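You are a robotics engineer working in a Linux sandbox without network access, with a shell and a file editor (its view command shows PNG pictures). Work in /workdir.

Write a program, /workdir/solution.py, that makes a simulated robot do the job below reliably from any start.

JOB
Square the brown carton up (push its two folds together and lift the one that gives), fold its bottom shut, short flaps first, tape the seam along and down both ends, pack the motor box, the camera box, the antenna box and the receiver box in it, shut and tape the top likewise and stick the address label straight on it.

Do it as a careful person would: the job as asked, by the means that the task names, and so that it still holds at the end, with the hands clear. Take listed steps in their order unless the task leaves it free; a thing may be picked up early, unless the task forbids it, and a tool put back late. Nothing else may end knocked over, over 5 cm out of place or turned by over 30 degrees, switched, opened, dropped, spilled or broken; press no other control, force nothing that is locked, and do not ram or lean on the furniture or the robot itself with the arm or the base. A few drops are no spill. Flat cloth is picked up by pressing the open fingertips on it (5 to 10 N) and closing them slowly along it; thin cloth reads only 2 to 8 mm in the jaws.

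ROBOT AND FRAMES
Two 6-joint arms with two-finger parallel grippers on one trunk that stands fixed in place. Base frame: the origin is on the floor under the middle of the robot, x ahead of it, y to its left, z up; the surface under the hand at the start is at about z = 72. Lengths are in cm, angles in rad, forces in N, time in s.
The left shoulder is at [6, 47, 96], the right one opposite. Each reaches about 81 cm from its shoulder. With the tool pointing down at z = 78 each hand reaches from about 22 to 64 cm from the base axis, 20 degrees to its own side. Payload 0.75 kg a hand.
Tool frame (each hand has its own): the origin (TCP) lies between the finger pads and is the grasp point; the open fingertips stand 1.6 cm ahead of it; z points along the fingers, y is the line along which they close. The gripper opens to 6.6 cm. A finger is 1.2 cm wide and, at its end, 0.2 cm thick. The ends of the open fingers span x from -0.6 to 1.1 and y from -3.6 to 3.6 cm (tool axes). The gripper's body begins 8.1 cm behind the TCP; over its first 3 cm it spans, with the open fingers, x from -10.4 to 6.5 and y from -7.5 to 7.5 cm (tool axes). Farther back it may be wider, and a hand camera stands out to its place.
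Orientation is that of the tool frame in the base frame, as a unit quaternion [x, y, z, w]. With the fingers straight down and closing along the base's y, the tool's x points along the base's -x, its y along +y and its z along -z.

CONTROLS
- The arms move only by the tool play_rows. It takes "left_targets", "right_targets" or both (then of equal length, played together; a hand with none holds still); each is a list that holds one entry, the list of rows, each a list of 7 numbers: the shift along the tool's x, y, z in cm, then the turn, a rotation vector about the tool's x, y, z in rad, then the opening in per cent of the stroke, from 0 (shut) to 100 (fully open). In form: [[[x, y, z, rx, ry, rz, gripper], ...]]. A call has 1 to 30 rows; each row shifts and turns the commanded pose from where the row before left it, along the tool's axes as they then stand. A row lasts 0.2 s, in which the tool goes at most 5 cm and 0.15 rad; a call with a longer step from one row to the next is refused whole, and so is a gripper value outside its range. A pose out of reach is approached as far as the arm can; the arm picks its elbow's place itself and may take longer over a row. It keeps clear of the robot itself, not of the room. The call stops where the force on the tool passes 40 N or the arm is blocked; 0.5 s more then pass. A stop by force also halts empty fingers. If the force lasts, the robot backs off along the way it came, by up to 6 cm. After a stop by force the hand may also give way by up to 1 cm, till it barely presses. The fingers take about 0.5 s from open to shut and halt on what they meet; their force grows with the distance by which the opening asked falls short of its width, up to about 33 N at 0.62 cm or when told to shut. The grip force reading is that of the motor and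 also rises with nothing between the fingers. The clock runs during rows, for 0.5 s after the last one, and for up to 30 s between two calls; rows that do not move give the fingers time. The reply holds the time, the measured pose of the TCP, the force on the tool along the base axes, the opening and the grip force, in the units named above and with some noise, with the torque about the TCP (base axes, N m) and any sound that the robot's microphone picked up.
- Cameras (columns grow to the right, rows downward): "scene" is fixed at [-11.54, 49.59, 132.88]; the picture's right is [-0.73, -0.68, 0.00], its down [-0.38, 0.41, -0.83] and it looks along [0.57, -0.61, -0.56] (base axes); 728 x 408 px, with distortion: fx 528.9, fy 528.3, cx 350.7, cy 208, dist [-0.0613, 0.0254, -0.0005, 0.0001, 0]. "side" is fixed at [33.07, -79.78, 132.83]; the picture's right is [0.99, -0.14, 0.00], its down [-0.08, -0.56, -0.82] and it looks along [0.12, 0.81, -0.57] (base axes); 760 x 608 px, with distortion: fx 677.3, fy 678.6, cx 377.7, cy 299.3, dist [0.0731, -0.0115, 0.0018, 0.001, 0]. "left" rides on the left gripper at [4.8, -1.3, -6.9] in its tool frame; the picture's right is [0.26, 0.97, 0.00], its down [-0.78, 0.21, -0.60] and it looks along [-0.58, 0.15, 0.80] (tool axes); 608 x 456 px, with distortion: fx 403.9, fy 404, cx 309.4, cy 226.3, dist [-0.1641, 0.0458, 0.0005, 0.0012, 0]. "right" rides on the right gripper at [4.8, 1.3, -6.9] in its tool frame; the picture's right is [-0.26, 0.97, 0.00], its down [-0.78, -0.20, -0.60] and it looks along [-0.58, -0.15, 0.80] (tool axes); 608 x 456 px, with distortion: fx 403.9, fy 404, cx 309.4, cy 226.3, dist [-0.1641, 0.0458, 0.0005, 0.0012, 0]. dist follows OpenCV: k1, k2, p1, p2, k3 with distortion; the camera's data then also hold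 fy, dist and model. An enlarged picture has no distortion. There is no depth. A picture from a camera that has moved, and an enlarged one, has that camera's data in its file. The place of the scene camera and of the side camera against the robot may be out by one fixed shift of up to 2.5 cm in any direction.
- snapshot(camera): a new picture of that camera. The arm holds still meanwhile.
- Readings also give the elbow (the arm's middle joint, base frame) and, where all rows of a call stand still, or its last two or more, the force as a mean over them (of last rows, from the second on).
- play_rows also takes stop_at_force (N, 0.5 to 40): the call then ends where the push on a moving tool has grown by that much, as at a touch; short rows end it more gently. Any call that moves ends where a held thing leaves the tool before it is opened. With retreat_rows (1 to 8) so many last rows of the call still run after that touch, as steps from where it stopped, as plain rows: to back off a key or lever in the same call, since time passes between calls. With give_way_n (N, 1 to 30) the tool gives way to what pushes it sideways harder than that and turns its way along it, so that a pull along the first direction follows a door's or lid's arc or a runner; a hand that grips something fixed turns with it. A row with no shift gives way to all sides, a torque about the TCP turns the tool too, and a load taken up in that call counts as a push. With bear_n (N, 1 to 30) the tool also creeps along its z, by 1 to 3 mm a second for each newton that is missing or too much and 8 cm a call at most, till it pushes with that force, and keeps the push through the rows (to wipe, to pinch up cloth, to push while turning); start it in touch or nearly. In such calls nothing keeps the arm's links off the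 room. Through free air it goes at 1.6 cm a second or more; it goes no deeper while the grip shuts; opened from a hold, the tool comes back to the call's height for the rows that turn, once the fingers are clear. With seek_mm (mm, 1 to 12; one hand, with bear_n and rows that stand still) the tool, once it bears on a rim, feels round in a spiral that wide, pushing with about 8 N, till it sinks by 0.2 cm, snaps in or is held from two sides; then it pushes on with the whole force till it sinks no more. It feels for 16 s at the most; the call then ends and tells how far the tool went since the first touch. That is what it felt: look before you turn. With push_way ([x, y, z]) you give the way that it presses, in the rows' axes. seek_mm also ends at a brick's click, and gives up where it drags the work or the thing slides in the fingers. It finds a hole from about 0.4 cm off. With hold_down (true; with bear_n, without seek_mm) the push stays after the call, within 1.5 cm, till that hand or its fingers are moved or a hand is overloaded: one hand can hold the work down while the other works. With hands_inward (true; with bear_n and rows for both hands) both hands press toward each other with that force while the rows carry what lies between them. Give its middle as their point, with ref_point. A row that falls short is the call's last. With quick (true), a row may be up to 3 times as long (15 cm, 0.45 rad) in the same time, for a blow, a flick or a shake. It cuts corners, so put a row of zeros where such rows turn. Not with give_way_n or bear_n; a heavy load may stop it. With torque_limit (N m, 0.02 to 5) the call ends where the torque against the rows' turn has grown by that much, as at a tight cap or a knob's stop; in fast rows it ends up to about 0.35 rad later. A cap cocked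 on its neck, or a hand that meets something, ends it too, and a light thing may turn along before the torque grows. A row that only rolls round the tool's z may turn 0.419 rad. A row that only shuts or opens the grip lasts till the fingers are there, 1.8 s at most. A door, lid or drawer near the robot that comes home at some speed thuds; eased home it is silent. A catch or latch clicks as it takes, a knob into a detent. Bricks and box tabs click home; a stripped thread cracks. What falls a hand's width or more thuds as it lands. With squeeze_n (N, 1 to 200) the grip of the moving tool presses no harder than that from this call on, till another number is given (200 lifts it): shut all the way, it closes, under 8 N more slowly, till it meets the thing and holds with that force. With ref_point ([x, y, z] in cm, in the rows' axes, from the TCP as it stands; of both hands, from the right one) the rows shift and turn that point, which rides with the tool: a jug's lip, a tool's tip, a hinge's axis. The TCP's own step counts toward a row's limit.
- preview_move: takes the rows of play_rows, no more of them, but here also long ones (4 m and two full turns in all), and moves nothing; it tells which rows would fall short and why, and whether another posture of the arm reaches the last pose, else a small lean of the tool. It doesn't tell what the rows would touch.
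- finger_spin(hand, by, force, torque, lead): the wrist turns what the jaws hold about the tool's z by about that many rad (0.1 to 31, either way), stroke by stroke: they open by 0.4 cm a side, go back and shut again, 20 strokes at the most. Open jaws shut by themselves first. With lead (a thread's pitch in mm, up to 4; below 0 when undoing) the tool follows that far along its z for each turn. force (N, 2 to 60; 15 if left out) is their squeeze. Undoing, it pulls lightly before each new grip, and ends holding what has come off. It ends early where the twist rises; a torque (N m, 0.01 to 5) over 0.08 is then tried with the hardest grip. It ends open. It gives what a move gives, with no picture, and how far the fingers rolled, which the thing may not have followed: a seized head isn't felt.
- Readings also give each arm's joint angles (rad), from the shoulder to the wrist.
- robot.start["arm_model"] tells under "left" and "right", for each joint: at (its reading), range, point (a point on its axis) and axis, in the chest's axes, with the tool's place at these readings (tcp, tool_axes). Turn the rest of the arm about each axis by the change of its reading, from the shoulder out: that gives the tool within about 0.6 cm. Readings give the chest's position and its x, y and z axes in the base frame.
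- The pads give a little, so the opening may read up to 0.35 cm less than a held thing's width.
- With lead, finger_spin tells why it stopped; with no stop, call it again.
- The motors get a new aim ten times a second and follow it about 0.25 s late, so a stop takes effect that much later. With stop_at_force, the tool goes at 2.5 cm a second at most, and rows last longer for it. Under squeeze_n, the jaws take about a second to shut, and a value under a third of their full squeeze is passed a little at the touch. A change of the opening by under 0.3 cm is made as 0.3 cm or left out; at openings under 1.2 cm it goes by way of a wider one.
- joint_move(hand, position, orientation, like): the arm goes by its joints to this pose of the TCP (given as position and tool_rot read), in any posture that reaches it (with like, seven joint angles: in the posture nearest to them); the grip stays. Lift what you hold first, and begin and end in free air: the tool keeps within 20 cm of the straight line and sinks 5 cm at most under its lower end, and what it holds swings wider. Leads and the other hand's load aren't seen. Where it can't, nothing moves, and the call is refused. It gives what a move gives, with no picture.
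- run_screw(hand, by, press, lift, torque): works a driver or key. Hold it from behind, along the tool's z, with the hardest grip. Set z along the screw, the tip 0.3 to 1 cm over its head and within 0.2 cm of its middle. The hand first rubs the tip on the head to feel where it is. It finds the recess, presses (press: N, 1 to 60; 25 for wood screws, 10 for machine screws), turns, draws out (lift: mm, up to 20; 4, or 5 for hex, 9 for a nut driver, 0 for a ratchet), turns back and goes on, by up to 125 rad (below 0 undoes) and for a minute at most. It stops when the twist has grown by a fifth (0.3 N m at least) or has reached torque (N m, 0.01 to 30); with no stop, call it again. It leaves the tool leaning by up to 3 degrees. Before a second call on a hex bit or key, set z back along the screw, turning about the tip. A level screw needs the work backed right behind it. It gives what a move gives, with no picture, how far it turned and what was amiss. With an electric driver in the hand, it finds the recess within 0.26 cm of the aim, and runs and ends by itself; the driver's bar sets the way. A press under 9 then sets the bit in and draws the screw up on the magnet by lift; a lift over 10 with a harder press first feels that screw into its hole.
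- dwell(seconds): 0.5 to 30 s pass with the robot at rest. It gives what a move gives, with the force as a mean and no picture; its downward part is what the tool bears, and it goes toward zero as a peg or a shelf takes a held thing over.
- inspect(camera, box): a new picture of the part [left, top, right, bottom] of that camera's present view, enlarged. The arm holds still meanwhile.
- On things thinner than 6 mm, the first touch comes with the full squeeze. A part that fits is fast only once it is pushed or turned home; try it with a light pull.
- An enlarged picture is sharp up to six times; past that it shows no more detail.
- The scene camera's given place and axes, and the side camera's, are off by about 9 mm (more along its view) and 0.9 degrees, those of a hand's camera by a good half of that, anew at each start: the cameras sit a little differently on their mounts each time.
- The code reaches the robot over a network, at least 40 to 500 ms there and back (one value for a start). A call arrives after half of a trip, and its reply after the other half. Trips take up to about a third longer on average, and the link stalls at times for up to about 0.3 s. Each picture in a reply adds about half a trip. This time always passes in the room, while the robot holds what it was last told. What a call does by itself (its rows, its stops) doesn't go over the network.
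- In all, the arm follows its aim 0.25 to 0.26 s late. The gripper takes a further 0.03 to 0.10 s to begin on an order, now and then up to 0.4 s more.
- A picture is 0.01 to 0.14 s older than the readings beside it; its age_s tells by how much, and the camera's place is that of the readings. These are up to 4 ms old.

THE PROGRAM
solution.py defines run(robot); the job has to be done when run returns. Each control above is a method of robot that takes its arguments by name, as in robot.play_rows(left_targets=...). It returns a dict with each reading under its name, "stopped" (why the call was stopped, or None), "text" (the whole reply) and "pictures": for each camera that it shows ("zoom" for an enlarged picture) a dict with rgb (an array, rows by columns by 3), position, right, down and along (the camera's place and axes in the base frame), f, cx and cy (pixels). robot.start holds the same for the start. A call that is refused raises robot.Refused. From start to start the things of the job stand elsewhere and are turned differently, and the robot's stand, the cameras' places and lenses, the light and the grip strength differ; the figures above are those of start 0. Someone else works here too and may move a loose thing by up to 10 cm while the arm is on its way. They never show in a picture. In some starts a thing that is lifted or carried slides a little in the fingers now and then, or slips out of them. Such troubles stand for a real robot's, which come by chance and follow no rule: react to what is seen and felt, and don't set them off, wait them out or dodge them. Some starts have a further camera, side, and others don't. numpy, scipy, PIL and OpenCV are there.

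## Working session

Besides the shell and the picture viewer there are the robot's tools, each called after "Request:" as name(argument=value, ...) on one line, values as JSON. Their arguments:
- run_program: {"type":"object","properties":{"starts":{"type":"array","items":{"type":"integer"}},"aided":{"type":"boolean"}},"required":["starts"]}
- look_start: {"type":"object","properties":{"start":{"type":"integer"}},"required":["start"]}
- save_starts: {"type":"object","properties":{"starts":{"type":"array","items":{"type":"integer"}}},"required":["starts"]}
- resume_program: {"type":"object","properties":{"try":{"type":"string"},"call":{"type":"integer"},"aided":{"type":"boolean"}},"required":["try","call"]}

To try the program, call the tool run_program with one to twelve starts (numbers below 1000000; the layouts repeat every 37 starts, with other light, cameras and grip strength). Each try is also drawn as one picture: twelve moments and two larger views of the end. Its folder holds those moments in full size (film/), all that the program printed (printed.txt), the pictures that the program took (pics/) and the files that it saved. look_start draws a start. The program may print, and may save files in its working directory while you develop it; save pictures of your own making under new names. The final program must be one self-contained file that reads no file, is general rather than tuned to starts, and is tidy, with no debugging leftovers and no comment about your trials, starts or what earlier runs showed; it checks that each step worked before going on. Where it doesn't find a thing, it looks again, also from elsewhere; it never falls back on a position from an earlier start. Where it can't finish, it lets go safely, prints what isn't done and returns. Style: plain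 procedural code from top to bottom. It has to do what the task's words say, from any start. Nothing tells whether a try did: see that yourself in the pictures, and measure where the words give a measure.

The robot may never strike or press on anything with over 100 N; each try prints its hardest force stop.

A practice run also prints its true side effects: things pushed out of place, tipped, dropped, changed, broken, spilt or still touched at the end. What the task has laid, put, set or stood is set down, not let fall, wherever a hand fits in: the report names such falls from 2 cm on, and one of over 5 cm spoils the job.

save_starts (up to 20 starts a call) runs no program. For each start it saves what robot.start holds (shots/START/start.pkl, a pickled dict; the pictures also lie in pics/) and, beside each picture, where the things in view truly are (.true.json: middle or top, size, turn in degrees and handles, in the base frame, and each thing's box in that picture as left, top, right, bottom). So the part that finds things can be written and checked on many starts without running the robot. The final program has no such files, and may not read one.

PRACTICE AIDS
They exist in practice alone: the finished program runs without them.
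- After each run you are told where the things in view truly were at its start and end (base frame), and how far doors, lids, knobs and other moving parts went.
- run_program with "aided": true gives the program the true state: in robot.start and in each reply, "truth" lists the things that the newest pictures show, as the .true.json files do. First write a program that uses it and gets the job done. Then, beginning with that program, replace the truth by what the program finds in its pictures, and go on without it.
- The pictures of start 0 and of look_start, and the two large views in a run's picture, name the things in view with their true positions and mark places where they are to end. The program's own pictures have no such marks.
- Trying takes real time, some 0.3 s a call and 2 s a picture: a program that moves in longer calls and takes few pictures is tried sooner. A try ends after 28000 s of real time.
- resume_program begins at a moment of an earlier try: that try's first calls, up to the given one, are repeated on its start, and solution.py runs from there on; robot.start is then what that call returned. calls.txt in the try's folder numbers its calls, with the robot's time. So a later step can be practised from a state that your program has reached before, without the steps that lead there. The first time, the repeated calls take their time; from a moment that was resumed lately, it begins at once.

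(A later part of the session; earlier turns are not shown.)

```bash
cd /workdir && cat src/2_sight.py src/3_things.py src/4_find.py
```

```text
# ---------------------------------------------------------------- pictures

LENS = {hand: vec(4.76, 1.26 * SIDE[hand], -8.52) for hand in HANDS}
GAZE = {hand: unit(vec(-0.58, -0.15 * SIDE[hand], 0.8)) for hand in HANDS}


def picture(hand):
    """A picture of a hand's camera without distortion, with the readings that belong to it."""
    shot = LINK["robot"].snapshot(camera=hand)["pictures"][hand]
    lens = np.array([[shot["f"], 0, shot["cx"]], [0, shot.get("fy", shot["f"]), shot["cy"]], [0, 0, 1]])
    rgb = cv2.undistort(shot["rgb"], lens, np.asarray(shot.get("dist", np.zeros(5)), float))
    axes = Rotation.from_matrix(np.column_stack([shot["right"], shot["down"], shot["along"]])).as_matrix()
    view = dict(hand=hand, rgb=rgb, lens=lens, read=(read_joints(hand), np.asarray(shot["position"], float), axes),
                arms={arm: (read_joints(arm), width(arm)) for arm in HANDS})
    place(view, ARM[hand]["offset"], ARM[hand]["mount"])
    hide_arms(view, 14 if "white" in ARM[hand] else 30)
    return view


def hide_arms(view, margin):
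    parts = [body(hand, q + ARM[hand]["offset"], opening) for hand, (q, opening) in view["arms"].items()]
    own = HANDS.index(view["hand"])
    view["hidden"] = cover(view, parts[own][:2] + parts[own][7:], margin) | cover(view, parts[1 - own], margin // 2)


def place(view, offset, mount):
    """Work out where the camera truly was, given the joints' offsets and the error of its mount."""
    q, eye, axes = view["read"]
    read_tip, read_tool = forward(view["hand"], q)
    tip, tool = forward(view["hand"], q + offset)
    view["eye"] = tip + tool @ (read_tool.T @ (eye - read_tip) + mount[:3])
    view["axes"] = tool @ read_tool.T @ axes @ cv2.Rodrigues(mount[3:])[0]


def project(view, points):
    seen = (points - view["eye"]) @ view["axes"]
    return (seen / np.maximum(seen[..., 2:], 0.5)) @ view["lens"][:2].T


def rays(view, pixels):
    return np.column_stack([pixels, np.ones(len(pixels))]) @ np.linalg.inv(view["lens"]).T @ view["axes"].T


def cover(view, shapes, margin=0, scale=1.0):
    """A mask of the pixels that convex sets of points cover."""
    mask = np.zeros([round(side * scale) for side in view["rgb"].shape[:2]], np.uint8)
    for points in shapes:
        points = points[(points - view["eye"]) @ view["axes"][:, 2] > 0.5]
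        if len(points) > 2:
            pixels = np.clip((project(view, points) + 0.5) * scale - 0.5, -4000, 4000)
            cv2.fillConvexPoly(mask, cv2.convexHull(np.round(pixels * 8).astype(np.int32)), 1, shift=3)
    return cv2.dilate(mask, np.ones((2 * margin + 1,) * 2, np.uint8)) > 0 if margin else mask > 0


# ---------------------------------------------------------------- calibration

def landmarks(view):
    grey = cv2.resize(cv2.cvtColor(view["rgb"], cv2.COLOR_RGB2GRAY), None, fx=2, fy=2, interpolation=cv2.INTER_CUBIC)
    mask = cv2.resize((~view["hidden"]).astype(np.uint8), grey.shape[::-1], interpolation=cv2.INTER_NEAREST)
    marks, looks = cv2.SIFT_create(1500, contrastThreshold=0.02).detectAndCompute(grey, mask)
    if len(marks) < 2:
        return np.zeros((0, 3)), None
    pixels = (np.array([mark.pt for mark in marks]) - 0.75) / 2
    return rays(view, pixels) @ view["axes"], looks


def crossing(eyes0, rays0, eyes1, rays1):
    """Where pairs of rays come nearest, and by what angle they miss each other."""
    rays0, rays1 = (r / np.linalg.norm(r, axis=1, keepdims=True) for r in (rays0, rays1))
    base, normal = eyes1 - eyes0, np.cross(rays0, rays1)
    square = (normal**2).sum(1) + 1e-9
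    depth = (np.cross(base, rays1) * normal).sum(1) / square
    spread = np.sqrt((np.cross(base, rays0)**2).sum(1) + (np.cross(base, rays1)**2).sum(1))
    return eyes0 + rays0 * depth[:, None], (base * normal).sum(1) / spread


def pair_landmarks(views):
    """Rows of (first view, second view, ray in the first, ray in the second) for landmarks seen twice."""
    marks, pairs = [landmarks(view) for view in views], []
    for i, j in itertools.combinations(range(len(views)), 2):
        if marks[i][1] is None or marks[j][1] is None or norm(views[i]["eye"] - views[j]["eye"]) < 3:
            continue
        alike = np.array([(a.queryIdx, a.trainIdx) for a, b in cv2.BFMatcher().knnMatch(marks[i][1], marks[j][1], k=2)
                          if a.distance < 0.72 * b.distance], int).reshape(-1, 2)
        first, second = marks[i][0][alike[:, 0]], marks[j][0][alike[:, 1]]
        points, miss = crossing(views[i]["eye"], first @ views[i]["axes"].T, views[j]["eye"], second @ views[j]["axes"].T)
        likely = (np.abs(miss) < 0.14) & (np.abs(points[:, 2] - TABLE - 10) < 35) & (points[:, 0] > 10)
        if likely.sum() >= 10:
            first, second = first[likely], second[likely]
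            fits = cv2.findEssentialMat(first[:, :2], second[:, :2], np.eye(3), cv2.RANSAC, 0.999, 0.003)[1]
            if fits is not None and fits.sum() >= 10:
                kept = np.flatnonzero(fits)
                pairs += [(i, j, *first[k], *second[k]) for k in kept[::1 + len(kept) // 120]]
    return np.array(pairs).reshape(-1, 8)


def calibrate(views):
    """Find the joints' offsets and the cameras' mount errors that make all views agree.

    Returns the landmarks' places, or None where the pictures do not settle it.
    """
    pairs = pair_landmarks(views)
    if len(pairs) < 150:
        return None
    i, j = pairs[:, :2].astype(int).T
    usual = np.tile(np.r_[np.radians([0.7, 0.7, 0.9, 2.5, 2.5, 2.5]), [0.5] * 3, [0.009] * 3], 2)

    def cross(x):
        for view in views:
            errors = (x * usual).reshape(2, 2, 6)[HANDS.index(view["hand"])]
            place(view, *errors)
        eyes, axes = (np.array([view[key] for view in views]) for key in ("eye", "axes"))
        return crossing(eyes[i], np.einsum("nij,nj->ni", axes[i], pairs[:, 2:5]), eyes[j], np.einsum("nij,nj->ni", axes[j], pairs[:, 5:]))

    x = np.zeros(24)
    for noise in (0.05, 0.02, 0.008, 0.004, 0.002, 0.0015):
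        def misfit(x):
            miss = cross(x)[1] / noise
            return np.r_[np.sign(miss) * np.sqrt(np.log1p(miss**2)), x]
        x = least_squares(misfit, x, method="lm", max_nfev=150).x
    points, miss = cross(x)
    good = np.abs(miss) < 0.003
    if good.mean() < 0.6:
        return None
    for hand, (offset, mount) in zip(HANDS, (x * usual).reshape(2, 2, 6)):
        ARM[hand]["q"] = ARM[hand]["q"] + offset - ARM[hand]["offset"]
        ARM[hand].update(offset=offset, mount=mount)
    for view in views:
        hide_arms(view, 14)
    for hand in HANDS:
        shades = np.vstack([shade(view)[~view["hidden"][::2, ::2]] for view in views if view["hand"] == hand])
        ARM[hand]["white"] = np.median(shades[(shades[:, 2] > 70) & (np.hypot(*shades.T[:2]) < 0.25)], axis=0)
    return points[good]


# ---------------------------------------------------------------- matching shapes to colours

# hue, its spread either way (degrees) and the least strength, in the plane of log(red/green) and log(blue/green)
COLOURS = dict(brown=(-55, 16, 0.23), orange=(-57, 22, 0.3), red=(-4, 20, 0.17), yellow=(-81, 14, 0.28),
               green=(-147, 26, 0.13), blue=(130, 30, 0.28))


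def shade(view):
    """A half-size picture of log(red/green), log(blue/green) and brightness."""
    red, green, blue = cv2.split(cv2.resize(view["rgb"].astype(np.float32), None, fx=0.5, fy=0.5, interpolation=cv2.INTER_AREA) + 5)
    return np.dstack([np.log(red / green), np.log(blue / green), (red + green + blue) / 3])


def filled(likeness):
    """A colour's map with the print and glare filled in that lie between its patches."""
    _, patches, stats, _ = cv2.connectedComponentsWithStats((likeness > 0.2).astype(np.uint8))
    mask = (patches > 0) & (stats[patches, cv2.CC_STAT_AREA] >= 5)
    count, groups = cv2.connectedComponents(cv2.dilate(mask.astype(np.uint8), np.ones((21, 21), np.uint8)))
    inside = np.full(likeness.shape, -1, np.float32)
    for group in range(1, count):
        cv2.fillConvexPoly(inside, cv2.convexHull(np.argwhere(mask & (groups == group))[:, ::-1].astype(np.int32)), 0.6)
    return np.maximum(likeness, inside)


def solid(likeness):
    """A colour's map with everything filled in that it encloses."""
    outlines, _ = cv2.findContours((likeness > 0).astype(np.uint8), cv2.RETR_EXTERNAL, cv2.CHAIN_APPROX_SIMPLE)
    inside = cv2.drawContours(np.zeros(likeness.shape, np.uint8), outlines, -1, 1, cv2.FILLED)
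    return np.where(cv2.erode(inside, np.ones((3, 3), np.uint8)), 1, likeness)


def tint(view, colour):
    """From -1 to 1, how much each pixel of the half-size picture has a colour; 0 where an arm hides it."""
    if colour not in view:
        white = ARM[view["hand"]]["white"]
        a, b, light = np.moveaxis(shade(view) - white * (1, 1, 0), -1, 0)
        strength = np.hypot(a, b)
        if colour.endswith(" box"):
            likeness = filled(tint(view, colour[:-4]))
        elif colour == "carton":
            likeness = solid(tint(view, "brown"))
        elif colour in COLOURS:
            hue, spread, least = COLOURS[colour]
            off = np.abs(wrap(np.degrees(np.arctan2(b, a)) - hue))
            likeness = np.minimum.reduce([(spread - off) / 5, (strength / least - 1) * 3, (light - 16) / 5])
        elif colour == "white":
            likeness = np.minimum((light / white[2] - 0.85) * 5, (0.19 - strength) * 15)
        else:
            likeness = np.minimum((0.68 - light / white[2]) * 8, (0.4 - strength) * 10)
        view[colour] = (np.clip(likeness, -1, 1) * ~view["hidden"][::2, ::2]).astype(np.float32)
    return view[colour]


def agreement(views, layers):
    """The sum of the tints under coloured shapes, listed from front to back, and the number of pixels that show."""
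    total = count = 0
    for view in views:
        free = ~view["hidden"][::2, ::2]
        for colour, shapes in layers:
            mask = cover(view, shapes, scale=0.5) & free
            total, count, free = total + tint(view, colour)[mask].sum(), count + np.count_nonzero(mask), free & ~mask
    return total, count


def fit(views, model, guesses, steps, bonus=0.0):
    """The values for which a model's shapes best cover their colours, and their mean tint there.

    The bonus makes up for print and glare, which leave parts of a thing without its colour.
    """
    guesses, steps = np.atleast_2d(guesses).astype(float), np.diag(steps)
    views = [view for view in views if agreement([view], model(*guesses[0]))[1] > 40]

    def misfit(x):
        total, count = agreement(views, model(*x @ steps))
        return -total - bonus * count

    def improve(x, size):
        simplex = x + np.vstack([0 * x, size * np.eye(len(x))])
        return minimize(misfit, x, method="Nelder-Mead", options=dict(initial_simplex=simplex, xatol=0.04, fatol=np.inf, maxfev=250)).x

    best = min((improve(x, 1) for x in guesses @ np.linalg.inv(steps)), key=misfit)
    best = improve(improve(best, -0.6), 0.25) @ steps
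    total, count = agreement(views, model(*best))
    return best, total / (count + 100)


def in_view(views, parts):
    """Whether the pictures between them show most of the corners of some blocks."""
    points = np.vstack([corners(part) for part in parts])
    shown = np.zeros(len(points), bool)
    for view in views:
        columns, rows = np.clip(project(view, points) + 1, 0, np.add(view["hidden"].shape[::-1], 1)).astype(int).T
        shown |= ~np.pad(view["hidden"], 1, constant_values=True)[rows, columns]
    return shown.mean() >= 0.7


def spot(views, height, patches, middle, radius, yaws):
    """Search the plane at a height for a pattern of coloured rectangles (colour, x, y, length, width, weight).

    Returns x, y and yaw of the best place within a radius of the middle.
    """
    cell, rim = 0.5, int(max(np.hypot(abs(x) + length / 2, abs(y) + wide / 2) for _, x, y, length, wide, _ in patches) * 2) + 1
    line = np.arange(-int(radius / cell) - rim, int(radius / cell) + rim + 1) * cell
    ground = np.stack(np.meshgrid(middle[0] + line, middle[1] + line, [height], indexing="ij"), -1)[:, :, 0]
    pixels = [((project(view, ground) - 0.5) / 2).astype(np.float32) for view in views]
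    maps = {}
    for colour in {patch[0] for patch in patches}:
        layers = [cv2.remap(tint(view, colour), where, None, cv2.INTER_LINEAR) for view, where in zip(views, pixels)]
        maps[colour] = sum(layers) / (sum(np.abs(layer) for layer in layers) + 0.5)
    near = np.stack(np.meshgrid(*[np.arange(-rim, rim + 1) * cell] * 2, indexing="ij"), -1)
    outside = np.hypot(*np.meshgrid(line, line)) > radius
    found = []
    for yaw in yaws:
        local, score = near @ turn(Z, yaw)[:2, :2], 0
        for colour, x, y, length, wide, weight in patches:
            inside = (np.abs(local - (x, y)) < (length / 2, wide / 2)).all(-1).astype(np.float32)
            score = score + weight * cv2.filter2D(maps[colour], -1, inside / inside.sum())
        i, j = np.unravel_index(np.argmax(score - 99 * outside), outside.shape)
        found.append((score[i, j], *ground[i, j, :2], yaw))
    return np.array(max(found)[1:])


# ---------------------------------------------------------------- the things

BOXES = {"motor box": ("blue box", (5.2, 5.2, 4.0)), "camera box": ("yellow box", (5.6, 4.4, 3.6)),
         "antenna box": ("green box", (9.2, 3.8, 2.8)), "receiver box": ("red box", (6.6, 4.4, 2.4))}
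LENGTH, BREADTH, HEIGHT, CARD = 22.74, 15.66, 10.1, 0.36
SHORT_FLAP, LONG_FLAP = 6.84, 7.6
FLAPS = ("near", "right", "far", "left")
UNFOLDED = dict.fromkeys((*FLAPS, "under"), 0)
LABEL_HEIGHT, GUN_HEIGHT = 79.5, 74.9
CIRCLE = np.array([heading(angle) for angle in range(0, 360, 20)])


def placed(x, y, z, yaw, parts):
    """Blocks given as (middle, size) in a thing's own axes, put in the base frame."""
    axes = turn(Z, yaw)
    return [block(vec(x, y, z) + axes @ middle, axes, size) for middle, size in parts]


def find_box(name, views, middle, radius):
    """Look for a box within a radius of a point on the surface that it stands on."""
    colour, size = BOXES[name]

    def parts(x, y, yaw):
        return placed(x, y, middle[2], yaw, [(Z * size[2] / 2, size)])

    guess = spot(views, middle[2] + size[2] - 0.5, [(colour, 0, 0, *size[:2], 1), (colour, 0, 0, size[0] + 5, size[1] + 5, -1)],
                 middle, radius, range(0, 180, 10))
    guesses = [guess + (0, 0, more) for more in (0, 45, 90, 135)]
    found, quality = fit(views, lambda *x: [(colour, [corners(part) for part in parts(*x)])], guesses, (0.6, 0.6, 10), 0.3)
    if quality < 0.2 or not in_view(views, parts(*found)):
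        return False
    WORLD[name], JOB[name] = parts(*found), (vec(*found[:2], middle[2]), found[2])
    return True


def flat_carton(x, y, yaw):
    return placed(x, y, TABLE, yaw, [((0, 0, 0.45), (36.3, HEIGHT, 0.9)), ((-3.7, 0, 0.2), (28.9, HEIGHT + 2 * SHORT_FLAP, 0.4)),
                                     ((-7.4, 0, 0.2), (21.5, HEIGHT + 2 * LONG_FLAP, 0.4)),
                                     ((7.4, 0, 1.1), (21.5, HEIGHT + 2 * LONG_FLAP, 0.4))])


def find_flat_carton(views, middle, radius):
    guess = spot(views, TABLE + 0.7, [("brown", 0, 0, 36, 25, 1), ("brown", 0, 0, 42, 31, -0.5)], middle, radius, range(-160, -19, 5))
    found, quality = fit(views, lambda *x: [("brown", [corners(part) for part in flat_carton(*x)])], guess, (1, 1, 3))
    if quality < 0.75 or not in_view(views, flat_carton(*found)):
        return False
    WORLD["carton"], JOB["flat carton"] = flat_carton(*found), (vec(*found[:2], TABLE), found[2])
    return True


def carton_frame(carton):
    """The middle of the carton and its axes: along the seam, across it, and toward the flaps that are worked on."""
    u, place = heading(carton["yaw"]), vec(carton["x"], carton["y"], TABLE)
    if carton["lying"]:
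        return place + BREADTH / 2 * (cos(carton["shear"]) * u + sin(carton["shear"]) * Z), np.column_stack([u, Z, np.cross(u, Z)])
    return place + Z * (HEIGHT / 2 + (0.45 if carton["under"] else LONG_FLAP)), turn(Z, carton["yaw"])


def carton_faces(carton):
    """The walls and flaps as quadrangles; a flap's angle is 0 in line with its wall and 90 when shut."""
    slant = heading(carton["shear"]) * BREADTH / 2
    folds = [X * LENGTH / 2 * a + slant * b for a, b in ((-1, -1), (1, -1), (1, 1), (-1, 1), (-1, -1))]
    faces = []
    for a, b, depth, flap in zip(folds, folds[1:], (LONG_FLAP, SHORT_FLAP) * 2, FLAPS):
        along = unit(b - a)
        inward = vec(-along[1], along[0], 0)
        faces.append([a - Z * HEIGHT / 2, b - Z * HEIGHT / 2, b + Z * HEIGHT / 2, a + Z * HEIGHT / 2])
        for way, angle in ((Z, carton[flap]), (-Z, carton["under"])):
            hinge = way * (HEIGHT / 2 + 0.4 * max(sin(angle), 0))
            rim = hinge + depth * (way * cos(angle) + inward * sin(angle))
            faces.append([a + 0.5 * along + hinge, b - 0.5 * along + hinge, b - 0.5 * along + rim, a + 0.5 * along + rim])
    middle, axes = carton_frame(carton)
    return middle + np.array(faces) @ axes.T


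def set_carton(**changes):
    """Note what is known of the carton, and keep the arms clear of it."""
    carton = JOB["carton"] = {**JOB.get("carton", {}), **changes}
    axes = turn(Z, carton["yaw"])
    local = carton_faces(carton).reshape(-1, 3) @ axes
    WORLD["carton"] = [block(axes @ (local.min(0) + local.max(0)) / 2, axes, np.ptp(local, axis=0))]


def find_carton(free, views, radius):
    """Fit the squared carton's place, and the angles named in `free`, to the pictures."""
    names = [name for name in ("x", "y", "yaw", *free) if name not in FLAPS]
    carton, steps = dict(JOB["carton"]), (1.5, 1.5, 5, 12)[:len(names)]

    def model(*values, **changes):
        faces = carton_faces({**carton, **dict(zip(names, values)), **changes})
        return [("carton", [*faces, faces[::3].reshape(-1, 3)])]

    guess = vec(*[carton[name] for name in names])
    around = [guess + np.pad((*heading(way)[:2] * radius * 0.6, yaw), (0, len(names) - 3)) for way in (0, 90, 180, 270) for yaw in (-30, 30)]
    for guesses in (guess, around):
        found, quality = fit(views, model, guesses, steps)
        flaps = [flap for flap in FLAPS if flap in free]
        for flap in flaps * 2:
            expected = JOB["carton"][flap]
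            carton[flap] = max(expected + np.arange(-180, 181, 6), key=lambda angle: -1e9 if not -95 < angle < 100 else
                               agreement(views, model(*found, **{flap: angle}))[0] - 2 * abs(angle - expected))
            found, quality = fit(views, model, found, np.divide(steps, 2)) if flap == flaps[-1] else (found, quality)
        if quality > 0.85:
            set_carton(**{**carton, **dict(zip(names, found))})
            return in_view(views, WORLD["carton"])
    return False


def find_label(views, middle, radius):
    """Look for the label on its feeder; its yaw points toward the feeder."""
    def parts(x, y, yaw):
        return placed(x, y, LABEL_HEIGHT, yaw, [((0, 0, 0), (9, 6, 0.05)), ((4.15, 0, -3.75), (10.9, 11.7, 7.5))])

    patches = [("white", 1.5, 0, 6, 6, 1.5), ("dark", 7.2, 0, 5, 11.5, 1), ("dark", 2, 4.5, 6, 2.6, 0.5), ("dark", 2, -4.5, 6, 2.6, 0.5)]
    guess = spot(views, LABEL_HEIGHT, patches, middle, radius, range(-50, 51, 5))
    found, quality = fit(views, lambda *x: [(colour, [corners(part)]) for colour, part in zip(("white", "dark"), parts(*x))],
                         guess, (0.6, 0.6, 4))
    if quality < 0.45 or not in_view(views, parts(*found)[:1]):
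        return False
    WORLD["label"], WORLD["feeder"] = parts(*found)[:1], placed(*found[:2], LABEL_HEIGHT, found[2], [((3.8, 0, -3.75), (12, 11.8, 7.5))])
    JOB["label"] = vec(*found[:2], LABEL_HEIGHT), found[2]
    return True


def gun_layers(origin, axes):
    """The tape gun's coloured parts, seen from the side of its red hub; its x runs from the handle to the roller."""
    def drum(radius, low, high):
        return origin + np.vstack([vec(3.85, 1, z) + radius * CIRCLE for z in (low, high)]) @ axes.T

    handle = corners(block(origin + axes @ vec(-8.55, -1.6, 0), axes, (12.6, 2.1, 3.4)))
    return [("red", [drum(3.55, 2.4, 2.5), handle]), ("orange", [drum(5.4, -2.4, 2.4)])]


def gun_parts(origin, axes):
    parts = [((-8.5, -1.6, 0), (12.8, 2.2, 3.6)), ((3.85, 1, 0), (10.7, 6, 5.8)), ((3.85, 1, 0), (6, 10.7, 5.8)), ((11.4, -3.2, 0), (8.6, 6.1, 5.8))]
    return [block(origin + axes @ middle, axes, size) for middle, size in parts]


def find_gun(views, middle, radius):
    patches = [("red", 3.85, 1, 5, 5, 1), ("red", -8.5, -1.6, 12, 2, 1), ("orange", 3.85, 1, 11, 11, 1.5), ("red", -8.5, -1.6, 14, 7, -1)]
    guess = spot(views, TABLE + 5, patches, middle, radius, range(-60, 61, 5))
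    (x, y, yaw), quality = fit(views, lambda x, y, yaw: gun_layers(vec(x, y, GUN_HEIGHT), turn(Z, yaw)), guess, (0.6, 0.6, 3), 0.2)
    parts = gun_parts(vec(x, y, GUN_HEIGHT), turn(Z, yaw))
    if quality < 0.4 or not in_view(views, parts[:2]):
        return False
    WORLD["gun"], JOB["gun"] = parts, (vec(x, y, GUN_HEIGHT), yaw)
    return True


def find_leaflet(points):
    """The tall leaflet at the back, as a block behind the leaning plane that holds the most landmarks."""
    points = np.array([point for point in points if point[0] > 55 and abs(point[1] + 15) < 45 and gap(point[None]) > 1.8]).reshape(-1, 3)
    planes = []
    for yaw in range(-40, 41, 2):
        depths = points @ turn(Z, yaw) @ turn(Y, 20) @ X
        planes += [(np.sum(np.abs(depths - depth) < 0.6), yaw, depth) for depth in depths[::10]]
    count, yaw, depth = max(planes, default=(0, 0, 0))
    if count < 40:
        return block((80, -15, TABLE), np.eye(3), (36, 70, 56))
    axes = turn(Z, yaw) @ turn(Y, 20)
    local = points @ axes
    left = np.percentile(local[np.abs(local[:, 0] - depth) < 0.6, 1], 95) + 3
    foot = (TABLE - depth * axes[2, 0]) / axes[2, 2]
    return block(axes @ vec(depth + 10, left - 23, foot + 13), axes, (20, 46, 32))


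# ---------------------------------------------------------------- looking

SIGHT = {hand: frame(vec(-0.43, -0.12 * SIDE[hand], 0.9), Y) for hand in HANDS}
SURVEY = {
    "left": [(0.78, 0.15, 1.3, 0.42, 1.1, 1.03), (0.77, 0.53, 0.82, 0.11, 1.68, 0.44), (0.65, 0.6, 1.08, 0.06, 1.23, -0.9),
             (0.86, 0.19, 1.18, -0.58, 1.79, -1.64), (0.99, 0.34, 1.65, -1.13, 1.08, -0.97), (0.91, 0.19, 1.77, -0.53, 0.74, -0.89),
             (-0.03, 0.02, 1.83, 0.98, 1.67, 0.28), (-0.45, 0.14, 2.23, 1.61, 1.62, 0.32)],
    "right": [(0.82, 0.2, 1.48, -0.1, 1.56, 1.27), (0.21, 0.03, 1.75, 0.89, 1.37, 1.0), (-0.14, 0.06, 1.6, 1.15, 1.26, 1.27),
              (-0.36, 0.51, 1.62, 1.42, 1.83, 0.97), (-0.44, 0.07, 1.52, 0.26, 2.0, -0.37), (0.16, 0.02, 2.07, 0.86, 1.04, -0.89),
              (0.74, 0.12, 1.47, -0.1, 1.21, -0.61), (0.64, 0.59, 0.84, 0.22, 1.54, -0.29)]}


def viewpoint(hand, point, far, around, used, line):
    """The nearest free posture from which a hand's camera sees a point, not close to the places used before.

    Where a line is given, the camera looks along it from its own end if it can.
    """
    options = []
    for slope, azimuth, roll in itertools.product((48, 60, 72), range(0, 360, 30), range(0, 360, 30)):
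        eye = point + far * (cos(slope) * heading(azimuth) + sin(slope) * Z)
        tool = frame(point - eye, heading(roll + 15)) @ SIGHT[hand].T
        q = inverse(hand, eye - tool @ LENS[hand], tool)
        if q is not None and ease(hand, q) > 0.2 and abs(q[3]) < 2 and all(norm(eye - other) > far / 2 for other in used):
            askew = 0.01 * abs(slope - 60) if line is None else 0.05 * slope + 0.04 * abs(wrap(azimuth - bearing(SIDE[hand] * line)))
            options.append((effort(q, ARM[hand]["q"]) + askew, eye, q))
    other_arm = cKDTree(np.vstack(body(OTHER[hand], around, OPEN)))
    for _, eye, q in sorted(options, key=lambda option: option[0]):
        sight = np.linspace(point, eye, 12)
        if (room(hand, q, OPEN) > 3 and other_arm.query(np.vstack(body(hand, q, OPEN) + [sight]))[0].min() > 5.5
                and gap(sight[2:], ("carton", "gun")) > 1):
            return q, eye
    return None, None


def locate(name, find, hands, point, far, line=None):
    """Look at a point with some hands' cameras till `find` makes out the thing, each time from elsewhere and farther off."""
    used, views = [], []
    for more in (0, 6, 14, 20):
        postures = {hand: ARM[hand]["q"] if hand in hands or ARM[hand]["load"] is not None else REST for hand in HANDS}
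        ready = []
        for hand in hands:
            q, eye = viewpoint(hand, point, far + more, postures[OTHER[hand]], used, line)
            if q is not None:
                postures[hand], ready, used = q, ready + [hand], used + [eye]
        travel({hand: (q, OPEN) for hand, q in postures.items() if ARM[hand]["load"] is None})
        views = [view for view in views if view["hand"] not in ready] + [picture(hand) for hand in ready]
        if views and find(views, 12 + more):
            return views
    raise Trouble(f"the {name} is not to be seen")


def look_round():
    """Calibrate the arms from pictures all round the table and find the things in them."""
    WORLD["unseen"] = [block((50, 0, TABLE), np.eye(3), (80, 200, 22)), block((80, 0, TABLE), np.eye(3), (36, 200, 56))]
    views = []
    for order in (1, -1):
        for postures in list(zip(*SURVEY.values()))[::order]:
            travel({hand: (np.array(q) - (0, 0.1 * (order < 0), 0, 0, 0, 0), OPEN) for hand, q in zip(HANDS, postures)})
            views += [picture(hand) for hand in HANDS]
        points = calibrate(views)
        if points is not None:
            break
    else:
        raise Trouble("the pictures do not show enough to calibrate the arms")
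    searches = {"label": (find_label, "left", vec(55, 16, LABEL_HEIGHT), 22), "gun": (find_gun, "right", vec(50, -55, TABLE), 22),
                "flat carton": (find_flat_carton, "right", vec(44, -22, TABLE), 22)}
    searches.update({name: (partial(find_box, name), "left", vec(43, 12, TABLE), 32) for name in BOXES})
    for name, (find, hand, middle, radius) in searches.items():
        if not find(views, middle, radius):
            locate(name, lambda views, _: find(views, middle, radius), [hand], middle, 42)
    del WORLD["unseen"]
    WORLD["leaflet"] = [find_leaflet(points)]
```

```bash
cd /workdir && cat src/5_boxes.py src/6_square.py src/7_turn.py
```

```text
# ---------------------------------------------------------------- the boxes

PARKING = {"antenna box": (3.5, 4.8), "receiver box": (3.5, -4.8), "motor box": (13.5, 4.8), "camera box": (13.5, -4.8)}


def locate_box(name, hands):
    middle = JOB[name][0]
    hand = min(hands, key=lambda hand: norm(middle - shoulder(hand)) + 5 * SIDE[hand])
    return locate(name, lambda views, radius: find_box(name, views, middle, radius), [hand], middle + 2 * Z, 30)


def box_pose(place, tip, tool):
    """A pose given in the axes of a box that stands at a place (middle of its foot, yaw), put in the base frame."""
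    middle, yaw = place
    return middle + turn(Z, yaw) @ tip, turn(Z, yaw) @ tool


def best_grasp(name, place):
    """The roomiest way to take a box from the table: (merit, hand, tip, tool, opening), in the axes of the box."""
    size = vec(*BOXES[name][1])
    options = []
    for across, skew, roll, tilt, slide, spare in itertools.product(
            (X, -X, Y, -Y), (0, -18, 18), (0, -13, 13), (0, -20, 20, -35, 35, -48, 48), (0, -1, 1), (2.4, 1.3)):
        closing, along = turn(Z, skew) @ across, np.cross(across, Z)
        wide = abs(across @ size) / cos(skew) / cos(roll) + 2 * abs(sin(skew))
        if wide < 5.8:
            tool = turn(along, roll) @ frame(np.cross(closing, Z) * sin(tilt) - Z * cos(tilt), closing)
            opening = min(wide + spare, OPEN)
            tip = (Z * max(size[2] - 2.2, 0.95, 0.8 + opening / 2 * abs(sin(roll)))
                   + along * (slide * (abs(along @ size) / 2 - 1.4) + along @ tool[:, 2]))
            awkward = 0.01 * abs(tilt) + 0.25 * abs(slide) + 0.02 * abs(skew) + 0.04 * abs(roll)
            options.append((0.5 * (opening - wide) - awkward, tip, tool, opening))
    best = (-9.0, None, None, None, None)
    for (merit, tip, tool, opening), hand in itertools.product(sorted(options, key=lambda option: -option[0]), HANDS):
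        if merit + 1.5 > best[0]:
            clear = clearance(hand, [above(*box_pose(place, tip, tool), rise) for rise in (0, 3, 6)], opening, (name, "carton"))
            if clear > 0.15:
                merit += min(clear, 1.5) - 0.1 * (box_pose(place, tip, tool)[1][:, 0] @ vec(1, 0, 1) > 0)
                best = max(best, (merit, hand, tip, tool, opening), key=lambda option: option[0])
    return best


def best_push(name):
    """The push that brings a box to the best place for a grasp: (merit there, hand, tool, from, to)."""
    (middle, yaw), size = JOB[name], vec(*BOXES[name][1])
    points = middle + skin(size * (-0.5, -0.5, 0), size * (0.5, 0.5, 1)) @ turn(Z, yaw).T
    best = (-9.0, None, None, None, None)
    for way in map(heading, range(0, 360, 30)):
        if middle[0] + 6 * way[0] < min(middle[0], 38) or min(gap(points + k * way, (name, "table", "carton")) for k in (2, 4, 6)) < 0.8:
            continue
        rim = (size[:2] / 2 / (np.abs(way @ turn(Z, yaw))[:2] + 1e-6)).min()
        pushes = []
        for hand, tilt, azimuth, roll in itertools.product(HANDS, (10, 25, 38, 48), (-50, -25, 0, 25, 50), (0, 90, -90)):
            lean = bearing(middle - shoulder(hand)) + azimuth
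            tool = frame(heading(lean) * sin(tilt) - Z * cos(tilt), heading(lean + 90 + roll))
            start = middle + Z - (rim + 1.5 + max(0, -way @ tool[:, 2]) * 1.5 * size[2]) * way
            poses = [above(start, tool, rise) for rise in (0, 3, 6)] + [(start + 4 * way, tool), (start + 7.5 * way, tool)]
            clear = clearance(hand, poses, 0, (name, "carton"))
            if clear > 0.8 and clearance(hand, poses[:2], 0, ("carton",)) > 0.3:
                pushes.append((min(clear, 2) - 0.02 * tilt, hand, tool, start, start + 7.5 * way))
        if pushes:
            merit = best_grasp(name, (middle + 5 * way, yaw))[0] - 0.5 * (gap(points + 5 * way, set(WORLD) - {"carton"}) < 0.5)
            best = max(best, (merit, *max(pushes, key=lambda push: push[0])[1:]), key=lambda option: option[0])
    return best


def push_box(hand, tool, start, end):
    reach({hand: at(*above(start, tool, 6), 0)})
    go(hand, *above(start, tool, 1.5))
    settle(hand)
    move({hand: at(start)}, {hand: at(end)}, speed=1.2)
    move({hand: at(end + unit(start - end))}, {hand: at(*above(end + unit(start - end), tool, 6))})


def take_box(name, views, hand, tip, tool, opening):
    """Take a box by a grasp given in its axes and lift it clear."""
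    size, (middle, yaw) = vec(*BOXES[name][1]), JOB[name]
    reach({hand: at(*above(*box_pose(JOB[name], tip, tool), 6), opening)})
    if not find_box(name, views + [picture(hand)], middle, 3) or norm(JOB[name][0] - middle) > 1.2:
        raise Trouble(f"the {name} is no longer where it was")
    JOB[name] = JOB[name][0], yaw + wrap(JOB[name][1] - yaw, 90 if size[0] == size[1] else 180)
    grasp = box_pose(JOB[name], tip, tool)
    go(hand, *above(*grasp, 3))
    settle(hand)
    go(hand, *grasp, speed=1.2)
    grip(hand, 0, 4)
    check_hold(hand, name)
    ARM[hand]["load"] = (skin(size * (-0.5, -0.5, 0), size * (0.5, 0.5, 1)) - tip) @ tool
    del WORLD[name]
    go(hand, *above(*grasp, 6), speed=1.5)
    check_hold(hand, name)


def check_hold(hand, name):
    if width(hand) < 2:
        ARM[hand]["load"] = None
        raise Trouble(f"the {hand} hand does not hold the {name}")


def park_box(name):
    """Put a box on the robot's deck, out of the carton's way and in reach of the right hand."""
    for pushes in range(4):
        views = locate_box(name, HANDS)
        merit, hand, tip, tool, opening = best_grasp(name, JOB[name])
        better, *push = best_push(name) if merit < 1.6 and pushes < 3 else (merit,)
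        if better < merit + 0.4:
            break
        push_box(*push)
    if hand is None:
        raise Trouble(f"no hand can get at the {name}")
    take_box(name, views, hand, tip, tool, opening)
    size, options = vec(*BOXES[name][1]), []
    for yaw in range(0, 360, 90 if size[0] == size[1] else 180):
        place = vec(*PARKING[name], DECK), yaw
        poses = [above(*box_pose(place, tip, tool), rise) for rise in (0, 6)]
        if clearance(hand, poses, opening, ("deck",)) > 0.5:
            options.append((effort(inverse(hand, *poses[1]), ARM[hand]["q"]) + 3 * max(0, poses[1][1][0, 2]), yaw))
    JOB[name] = vec(*PARKING[name], DECK), min(options)[1]
    tip, tool = box_pose(JOB[name], tip, tool)
    reach({hand: at(tip + 6 * Z, tool)})
    go(hand, tip + 1.5 * Z)
    go(hand, tip - 0.1 * Z, speed=0.7)
    check_hold(hand, name)
    ARM[hand]["load"] = None
    grip(hand, opening)
    WORLD[name] = placed(*JOB[name][0], JOB[name][1], [(Z * size[2] / 2, size)])
    go(hand, *above(tip, tool, 6))


def park_boxes():
    while names := [name for name in BOXES if JOB[name][0][2] == TABLE]:
        park_box(max(names, key=lambda name: best_grasp(name, JOB[name])[0]))


# ---------------------------------------------------------------- squaring the carton up

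PIVOT, SWING, FRONT_WALL = 11.0, 14.9, 7.6
OVERFOLD = 135


def locate_flat_carton():
    middle = JOB["flat carton"][0]
    locate("carton", lambda views, radius: find_flat_carton(views, middle, radius), HANDS, middle, 46)
    middle, yaw = JOB["flat carton"]
    x, y, _ = middle - FRONT_WALL * heading(yaw)
    JOB["carton"] = dict(x=x, y=y, yaw=yaw, lying=True, shear=2, **UNFOLDED)


def locate_carton(*free):
    """Look at the carton with both hands; returns its middle and u."""
    middle, axes = carton_frame(JOB["carton"])
    locate("carton", partial(find_carton, free), HANDS, middle, 42, None if JOB["carton"]["lying"] else axes[:, 0] * np.sign(-axes[1, 0]))
    return carton_frame(JOB["carton"])[0], heading(JOB["carton"]["yaw"])


def carton_foot():
    """The point of the table under the carton's lowest wall or its bottom, and u."""
    return vec(JOB["carton"]["x"], JOB["carton"]["y"], TABLE), heading(JOB["carton"]["yaw"])


def stop_pose(foot, u, back=0.0):
    """The left hand's shut fingertips at the left fold of the carton whose lower wall has its middle at `foot`."""
    return foot - (PIVOT + 0.2 + back) * u + 0.15 * Z, frame(u * sin(32) - Z * cos(32), -u)


def right_fold(foot, u, shear):
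    return foot + (PIVOT + SWING * cos(shear)) * u + (CARD + SWING * sin(shear)) * Z


def lift_pose(foot, u, shear, back=0.0):
    """The right hand's fingertips side by side, their edges on the right fold."""
    return right_fold(foot, u, shear) + (0.4 + back) * u - 0.55 * Z, frame(-u * sin(24) - Z * cos(24), np.cross(u, Z))


def astride_pose(foot, u, shear, back=0.0, down=0.7):
    """The right hand astride the right fold: one finger on the wall below it and the other on the wall above."""
    tool = frame(-u * sin(28) - Z * cos(28), -u)
    return right_fold(foot, u, shear) + back * u - down * Z + 1.8 * tool[:, 1], tool


def clamp_pose(hand, point, u, roll, tilt, back=0.0):
    """Fingertips on an end wall, on the line through a point; at roll 0 the hand's back camera is up, at 90 away from the robot."""
    s, rolled = SIDE[hand], turn(u, -roll)
    return point + s * (LENGTH / 2 + 0.2 + back) * u, frame(-s * u * cos(tilt) - rolled @ Z * sin(tilt), -s * rolled @ np.cross(Z, u))


def squaring_room(middle, yaw):
    """How much room the carton and the hands have to square it up at a place."""
    u = heading(yaw)
    foot = middle - FRONT_WALL * u
    folded = carton_faces(dict(x=foot[0], y=foot[1], yaw=yaw, lying=True, shear=OVERFOLD, **UNFOLDED))
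    edges = np.linspace(folded, np.roll(folded, 1, axis=1), 9).reshape(-1, 3)
    rooms = [gap(edges, ("table", "carton")),
             clearance("left", [stop_pose(foot, u, 1.5), stop_pose(foot, u, -1)], 0, ("carton",)),
             clearance("right", [lift_pose(foot, u, shear, 1.5) for shear in (2, 20, 50, 88)], 2.4, ("carton",)),
             clearance("right", [astride_pose(foot, u, shear, 2) for shear in (25, 60, 100, OVERFOLD)], 3.6, ("carton",))]
    rooms += [clearance(hand, [clamp_pose(hand, foot + 9.3 * Z, u, 0, 10, back) for back in (0, 2.5)], OPEN, ("carton",)) for hand in HANDS]
    return min(rooms)


def pressing(hand, point, place):
    """The pose in which a hand's shut fingertips bear on a point of the flat carton when that lies at a place."""
    middle, yaw = place
    tip = middle + turn(Z, yaw) @ point
    outward = unit((tip - shoulder(hand)) * (1, 1, 0))
    lean = np.interp(norm(tip - shoulder(hand)), (57, 66), (0, 14))
    return tip, frame(outward * sin(lean) - Z * cos(lean), np.cross(Z, outward))


def drag(points, places):
    """Slide the flat carton through places; `points` tells for one or both hands where they bear on it."""
    poses = [{hand: pressing(hand, point, place) for hand, point in points.items()} for place in places]
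    travel({hand: (inverse(hand, *above(*poses[0][hand], 5)) if hand in points else REST, 0) for hand in HANDS})
    move({hand: at(tip + 1.2 * Z) for hand, (tip, _) in poses[0].items()})
    settle(*points, within=0.4)
    stages = [{hand: at(tip, push=-5 * Z) for hand, (tip, _) in poses[0].items()}] * 2
    for before, after in zip(poses, poses[1:]):
        stages.append({hand: at(tip, tool, push=3 * unit(tip - before[hand][0]) - 5 * Z) for hand, (tip, tool) in after.items()})
    move(*stages, speed=1.2)
    move({hand: at(push=NONE) for hand in points}, {hand: at(*above(*poses[-1][hand], 5)) for hand in points})


def place_flat_carton():
    """Slide the flat carton to where it lies across the robot with room all round."""
    goals = [(vec(x, y, TABLE), yaw) for x in (39.5, 37.5, 41.5) for y in range(-16, -35, -2) for yaw in (-90, -83, -97)]
    rooms = [min(squaring_room(*goal), 3) for goal in goals]
    for _ in range(6):
        locate_flat_carton()
        middle, yaw = JOB["flat carton"]
        merits = [clear - 0.04 * norm(place - middle) - 0.15 * abs(place[0] - 39.5) - 0.04 * abs(turned + 90)
                  for clear, (place, turned) in zip(rooms, goals)]
        goal, turned = goals[np.argmax(merits)]
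        if abs(yaw + 90) < 13 and 35.5 < middle[0] < 46 and squaring_room(middle, yaw) > min(1.5, max(rooms) - 0.7):
            return
        places = [(middle + (goal - middle) * k, yaw + (turned - yaw) * k) for k in np.linspace(0, 1, 7)]
        ways = []
        for point in (vec(-15, v, 0.8) for v in (0, -4.5, 4.5, -9, 9)):
            good = [tip[0] > 31 and clearance("left", [(tip, tool), above(tip, tool, 5)], 0, ("carton",)) > 1
                    for tip, tool in (pressing("left", point, place) for place in places)]
            ways.append(((good + [False]).index(False), point))
        count, point = max(ways, key=lambda way: way[0])
        if count >= 3:
            drag({"left": point, "right": vec(7, 0, 1.15)}, places[:count])
        else:
            toward = goal - middle if norm(goal - middle) > 3 else 4 * Y
            drag({"right": vec(1, 0, 1.15)}, [(middle + toward * k, yaw) for k in (0, 0.2, 1)])
    raise Trouble("the flat carton does not slide to where there is room")


def open_carton():
    """Push the two folds together and lift the right one till the walls stand upright; returns whether it gave.

    It gives only when the fingertips bear on the cut edge of the card, so their height is taken from a touch on the table.
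    """
    foot, u = carton_foot()
    starts = {"left": stop_pose(foot, u, 0.9), "right": lift_pose(foot, u, 2, 1.3)}
    reach({hand: at(*above(*start, 7), opening) for (hand, start), opening in zip(starts.items(), (0, 2.4))})
    move({hand: at(tip + 1.5 * Z) for hand, (tip, _) in starts.items()})
    settle(*HANDS)
    move({hand: at(tip - 0.45 * Z) for hand, (tip, _) in starts.items()}, speed=0.6)
    stop, start = (tip + (pose(hand)[0] - tip) * Z for hand, (tip, _) in starts.items())
    rise = 0.16
    for _ in range(4):
        move({"left": at(stop + 0.05 * Z, push=NONE), "right": at(start + rise * Z, push=NONE)}, {"right": at(start + rise * Z - 0.7 * u)})
        settle("right", within=0.06)
        move({"right": at(start + rise * Z - 3 * u)}, {"left": at(push=3 * u), "right": at(push=-3 * u)}, speed=0.6)
        error = (pose("right")[0] - start)[2] - 0.24
        if abs(error) < 0.11:
            break
        rise -= 0.8 * error
    span = norm(pose("right")[0] - pose("left")[0])
    nose = pose("right")[0] - 0.6 * u - right_fold(foot, u, 2)

    def stages(shears, forces):
        tips = [right_fold(foot, u, shear) + nose for shear in shears]
        return [{"left": at(push=force * u), "right": at(tip, push=force * unit(stop - tip))} for tip, force in zip(tips, forces)]

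    move(*stages((2, 6, 12, 18, 24, 32, 40), (10, 14, 15, 12, 9, 6, 4)), speed=0.7)
    gave = 1.1 < span - norm(pose("right")[0] - pose("left")[0]) < 3.6
    if gave:
        move(*stages(range(48, 89, 8), [4] * 6), *stages(range(80, 23, -8), [1] * 8), speed=1.3)
    else:
        move(*stages((30, 15, 4), (3, 3, 1)), speed=1.3)
    move({hand: at(aim(hand)[0] + 2.5 * SIDE[hand] * u + Z, push=NONE) for hand in HANDS})
    return gave


def raise_carton():
    """Push the half-open carton upright against the left hand and bear down on it with the right."""
    (foot, u), shear = carton_foot(), JOB["carton"]["shear"]
    reach({"left": at(*above(*stop_pose(foot, u, 1), 7), 0), "right": at(*above(*astride_pose(foot, u, shear, 2), 6), 3.6)})
    move({"left": at(stop_pose(foot, u, 0.7)[0] + 1.5 * Z), "right": at(*above(*astride_pose(foot, u, shear, 2), 1))})
    settle(*HANDS)
    foot = foot - 0.5 * u
    move({"left": at(*stop_pose(foot, u, 0.2), push=-2 * Z), "right": at(*astride_pose(foot, u, shear, 2))}, speed=0.7)
    move(*[{"left": at(push=3 * u - 2 * Z), "right": at(*astride_pose(foot, u, angle, -0.3), push=-4 * u - 2 * Z)}
           for angle in np.linspace(shear, 88, 8)], speed=1.1)
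    move({"left": at(push=NONE), "right": at(*astride_pose(foot, u, 88, -0.3, 0.9), push=-2 * u - 10 * Z)}, speed=0.6)
    shift("left", -8 * u + 14 * Z)
    set_carton(x=foot[0], y=foot[1], shear=88)


def overfold_carton():
    """Fold the carton over the other way, so that it springs back nearer to square."""
    if JOB["carton"]["shear"] < 70:
        raise_carton()
    else:
        (foot, u), shear = carton_foot(), JOB["carton"]["shear"]
        reach({"right": at(*above(*astride_pose(foot, u, shear, 1.5), 4), 3.6)})
        move({"right": at(*astride_pose(foot, u, shear, 0.6, 0))}, {"right": at(*astride_pose(foot, u, shear, 0.3, 0.5), push=-8 * Z)}, speed=0.8)
    (foot, u), shear = carton_foot(), JOB["carton"]["shear"]
    over = [at(*astride_pose(foot, u, angle, np.interp(angle, (88, 120), (0, 1)), 0.6), push=-np.interp(angle, (88, 120), (9, 4)) * Z)
            for angle in np.linspace(shear + 3, OVERFOLD, 10)]
    back = [at(*astride_pose(foot, u, angle, 1.4 + (OVERFOLD - angle) / 30, 0.8 - (OVERFOLD - angle) / 40), push=NONE)
            for angle in range(OVERFOLD - 5, 84, -10)]
    move(*[{"right": target} for target in over + [at(push=-14 * Z)] + back + [at(back[-1][0] + 5 * u + 3 * Z)]], speed=1.4)
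    set_carton(shear=85)


def square_up():
    for _ in range(9):
        locate_carton("shear")
        if JOB["carton"]["shear"] > 87:
            return
        overfold_carton()
    raise Trouble("the carton does not stay square")


# ---------------------------------------------------------------- turning the carton

def choose_bench():
    """The place of the table where the standing carton and both hands have the most room."""
    u, options = -Y, []
    swept = np.vstack([(15.5 * CIRCLE + Z * z) @ frame(u, Z).T + 17 * Z for z in (-11.6, -6, 0, 6, 11.6)] + [14 * CIRCLE + Z * z for z in (1, 7)])
    for foot in (vec(x, y, TABLE) for x in np.arange(37, 42) for y in range(-17, -7)):
        rooms = [clearance(hand, [clamp_pose(hand, foot + rise * Z, u, roll, 0, back) for back in (0, 2.5)], OPEN, ("carton",))
                 for hand in HANDS for rise, roll in ((12.6, 90), (9.1, 75), (9, 255))]
        options.append((min(gap(foot + swept, ("table", "carton")), *rooms, 2.2) - 0.1 * abs(foot[0] - 39.5) - 0.05 * abs(foot[1] + 10), foot))
    JOB["bench"] = max(options, key=lambda option: option[0])[1]


def clamp(point, yaw, roll, tilt, back=0.0, force=0.0):
    u = heading(yaw)
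    return {hand: at(*clamp_pose(hand, point, u, roll, tilt, back), push=-SIDE[hand] * force * u) for hand in HANDS}


def roll_carton(start, end, height, openings, force):
    """Clamp the carton between the hands, roll it over at a height and set it down; start and end are (point, yaw, roll, tilt)."""
    def part_way(k, z):
        point, *angles = (a + (b - a) * k for a, b in zip(start, end))
        return vec(*point[:2], z), *angles

    reach({hand: at(tip + 5 * Z, tool, openings[hand]) for hand, (tip, tool, _, _) in clamp(*start, 3).items()})
    move(clamp(*start, 2))
    settle(*HANDS)
    move(clamp(*start, 0.2), *[clamp(*start, 0.2, force)] * 3, speed=0.6)
    lifted = [clamp(*part_way(k, height), 0.2, force) for k in np.linspace(0, 1, int(abs(end[2] - start[2]) / 10) + 2)]
    move(*lifted, clamp(*part_way(1, end[0][2] + 1.2), 0.2, force), speed=1.5, swing=0.09)
    move(*[clamp(*end, 0.2, force)] * 2, *[clamp(*end, 0.2)] * 2, clamp(*end, 1.5), speed=0.6)
    move(clamp(*end, 3), clamp(end[0] + 5 * Z, *end[1:], 3.5))


def stand_up():
    """Stand the carton on the bench with its bottom flaps up."""
    middle, _ = carton_frame(JOB["carton"])
    bench = JOB["bench"]
    roll_carton((middle + 0.8 * Z, JOB["carton"]["yaw"], 0, 10), (bench + vec(0.8, 0, 12.6), -90, 90, 0), 89, dict(left=0, right=OPEN), 5)
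    set_carton(x=bench[0], y=bench[1], yaw=-90, lying=False, shear=90)


def pinch_walls(point, azimuth, half, tilt, force=0.0):
    """Both hands' shut fingertips on opposite walls; the azimuth leads from the right hand to the left."""
    stage = {}
    for hand, share in zip(HANDS, (0.2, 0.5)):
        s, inward = SIDE[hand], SIDE[hand] * heading(90 + share * (azimuth - 90))
        tool = frame(inward * cos(tilt) - Z * sin(tilt), np.cross(Z, inward))
        stage[hand] = at(point - s * half * heading(azimuth), tool, 0, s * force * heading(azimuth))
    return stage


def twist_carton(by, force):
    """Slide the standing carton to the bench while turning it by as much of an angle as one hold allows."""
    middle, yaw, bench = carton_frame(JOB["carton"])[0], JOB["carton"]["yaw"], JOB["bench"]
    start = 90 + wrap(yaw + np.clip(by, -15, 15), 90) - np.clip(by, -15, 15)
    half = (LENGTH if abs(wrap(start - yaw, 180)) < 45 else BREADTH) / 2 + 0.3
    end = np.clip(start + by, 45, 135)
    way = [(middle + 3 * Z + k * (bench - middle) * (1, 1, 0), start + k * (end - start)) for k in np.linspace(0, 1, 12)]
    tilt = max((40, 50, 58), key=lambda tilt: min(2 - 0.01 * tilt, *[
        clearance(hand, [pinch_walls(*place, half + 2, tilt)[hand][:2] for place in way], 0, ("carton",)) for hand in HANDS]))
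    reach(pinch_walls(way[0][0] + 5 * Z, start, half + 3.5, tilt))
    move(pinch_walls(*way[0], half + 2, tilt))
    settle(*HANDS, within=0.3)
    move(pinch_walls(*way[0], half, tilt), *[pinch_walls(*way[0], half, tilt, force)] * 2, speed=0.7)
    move(*[pinch_walls(*place, half, tilt, force) for place in way + way[-1:]], pinch_walls(*way[-1], half + 2.5, tilt), speed=1.2)
    move(pinch_walls(way[-1][0] + 5 * Z, end, half + 3.5, tilt))
    set_carton(x=bench[0], y=bench[1], yaw=yaw + end - start)


def centre_carton(*free):
    """Look at the standing carton, and bring it to the bench with u to the right if it is not there; returns its middle and u."""
    for _ in range(7):
        middle, u = locate_carton(*free)
        off = wrap(-90 - JOB["carton"]["yaw"] - 30) + 30
        bench, force = JOB["bench"], 9 if JOB["carton"]["under"] else 5
        if abs(off) < 7 and norm((middle - bench)[:2]) < 1.8:
            return middle, u
        if abs(off) > 14:
            twist_carton(off, force)
        else:
            hold = middle + 3.5 * Z
            roll_carton((hold, JOB["carton"]["yaw"], 0, 10), (vec(*bench[:2], hold[2]), -90, 0, 10), hold[2] + 1.5, dict(left=0, right=0), force)
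            set_carton(x=bench[0], y=bench[1], yaw=-90)
    raise Trouble("the carton does not turn into place")


def swap_ends():
    """Name the carton's ends the other way round, so that centring it turns it half round."""
    carton = JOB["carton"]
    set_carton(yaw=carton["yaw"] - 180, **{flap: carton[other] for flap, other in zip(FLAPS, FLAPS[2:] + FLAPS[:2])})


def turn_over():
    """Turn the carton from its taped bottom up to its open top up."""
    middle, _ = centre_carton()
    bench = JOB["bench"]
    roll_carton((middle - 3.5 * Z, JOB["carton"]["yaw"], 75, 0), (bench + 9 * Z, -90, 255, 0), 92, dict(left=OPEN, right=OPEN), 7)
    set_carton(x=bench[0], y=bench[1], yaw=-90, **{**UNFOLDED, "under": 90})
```

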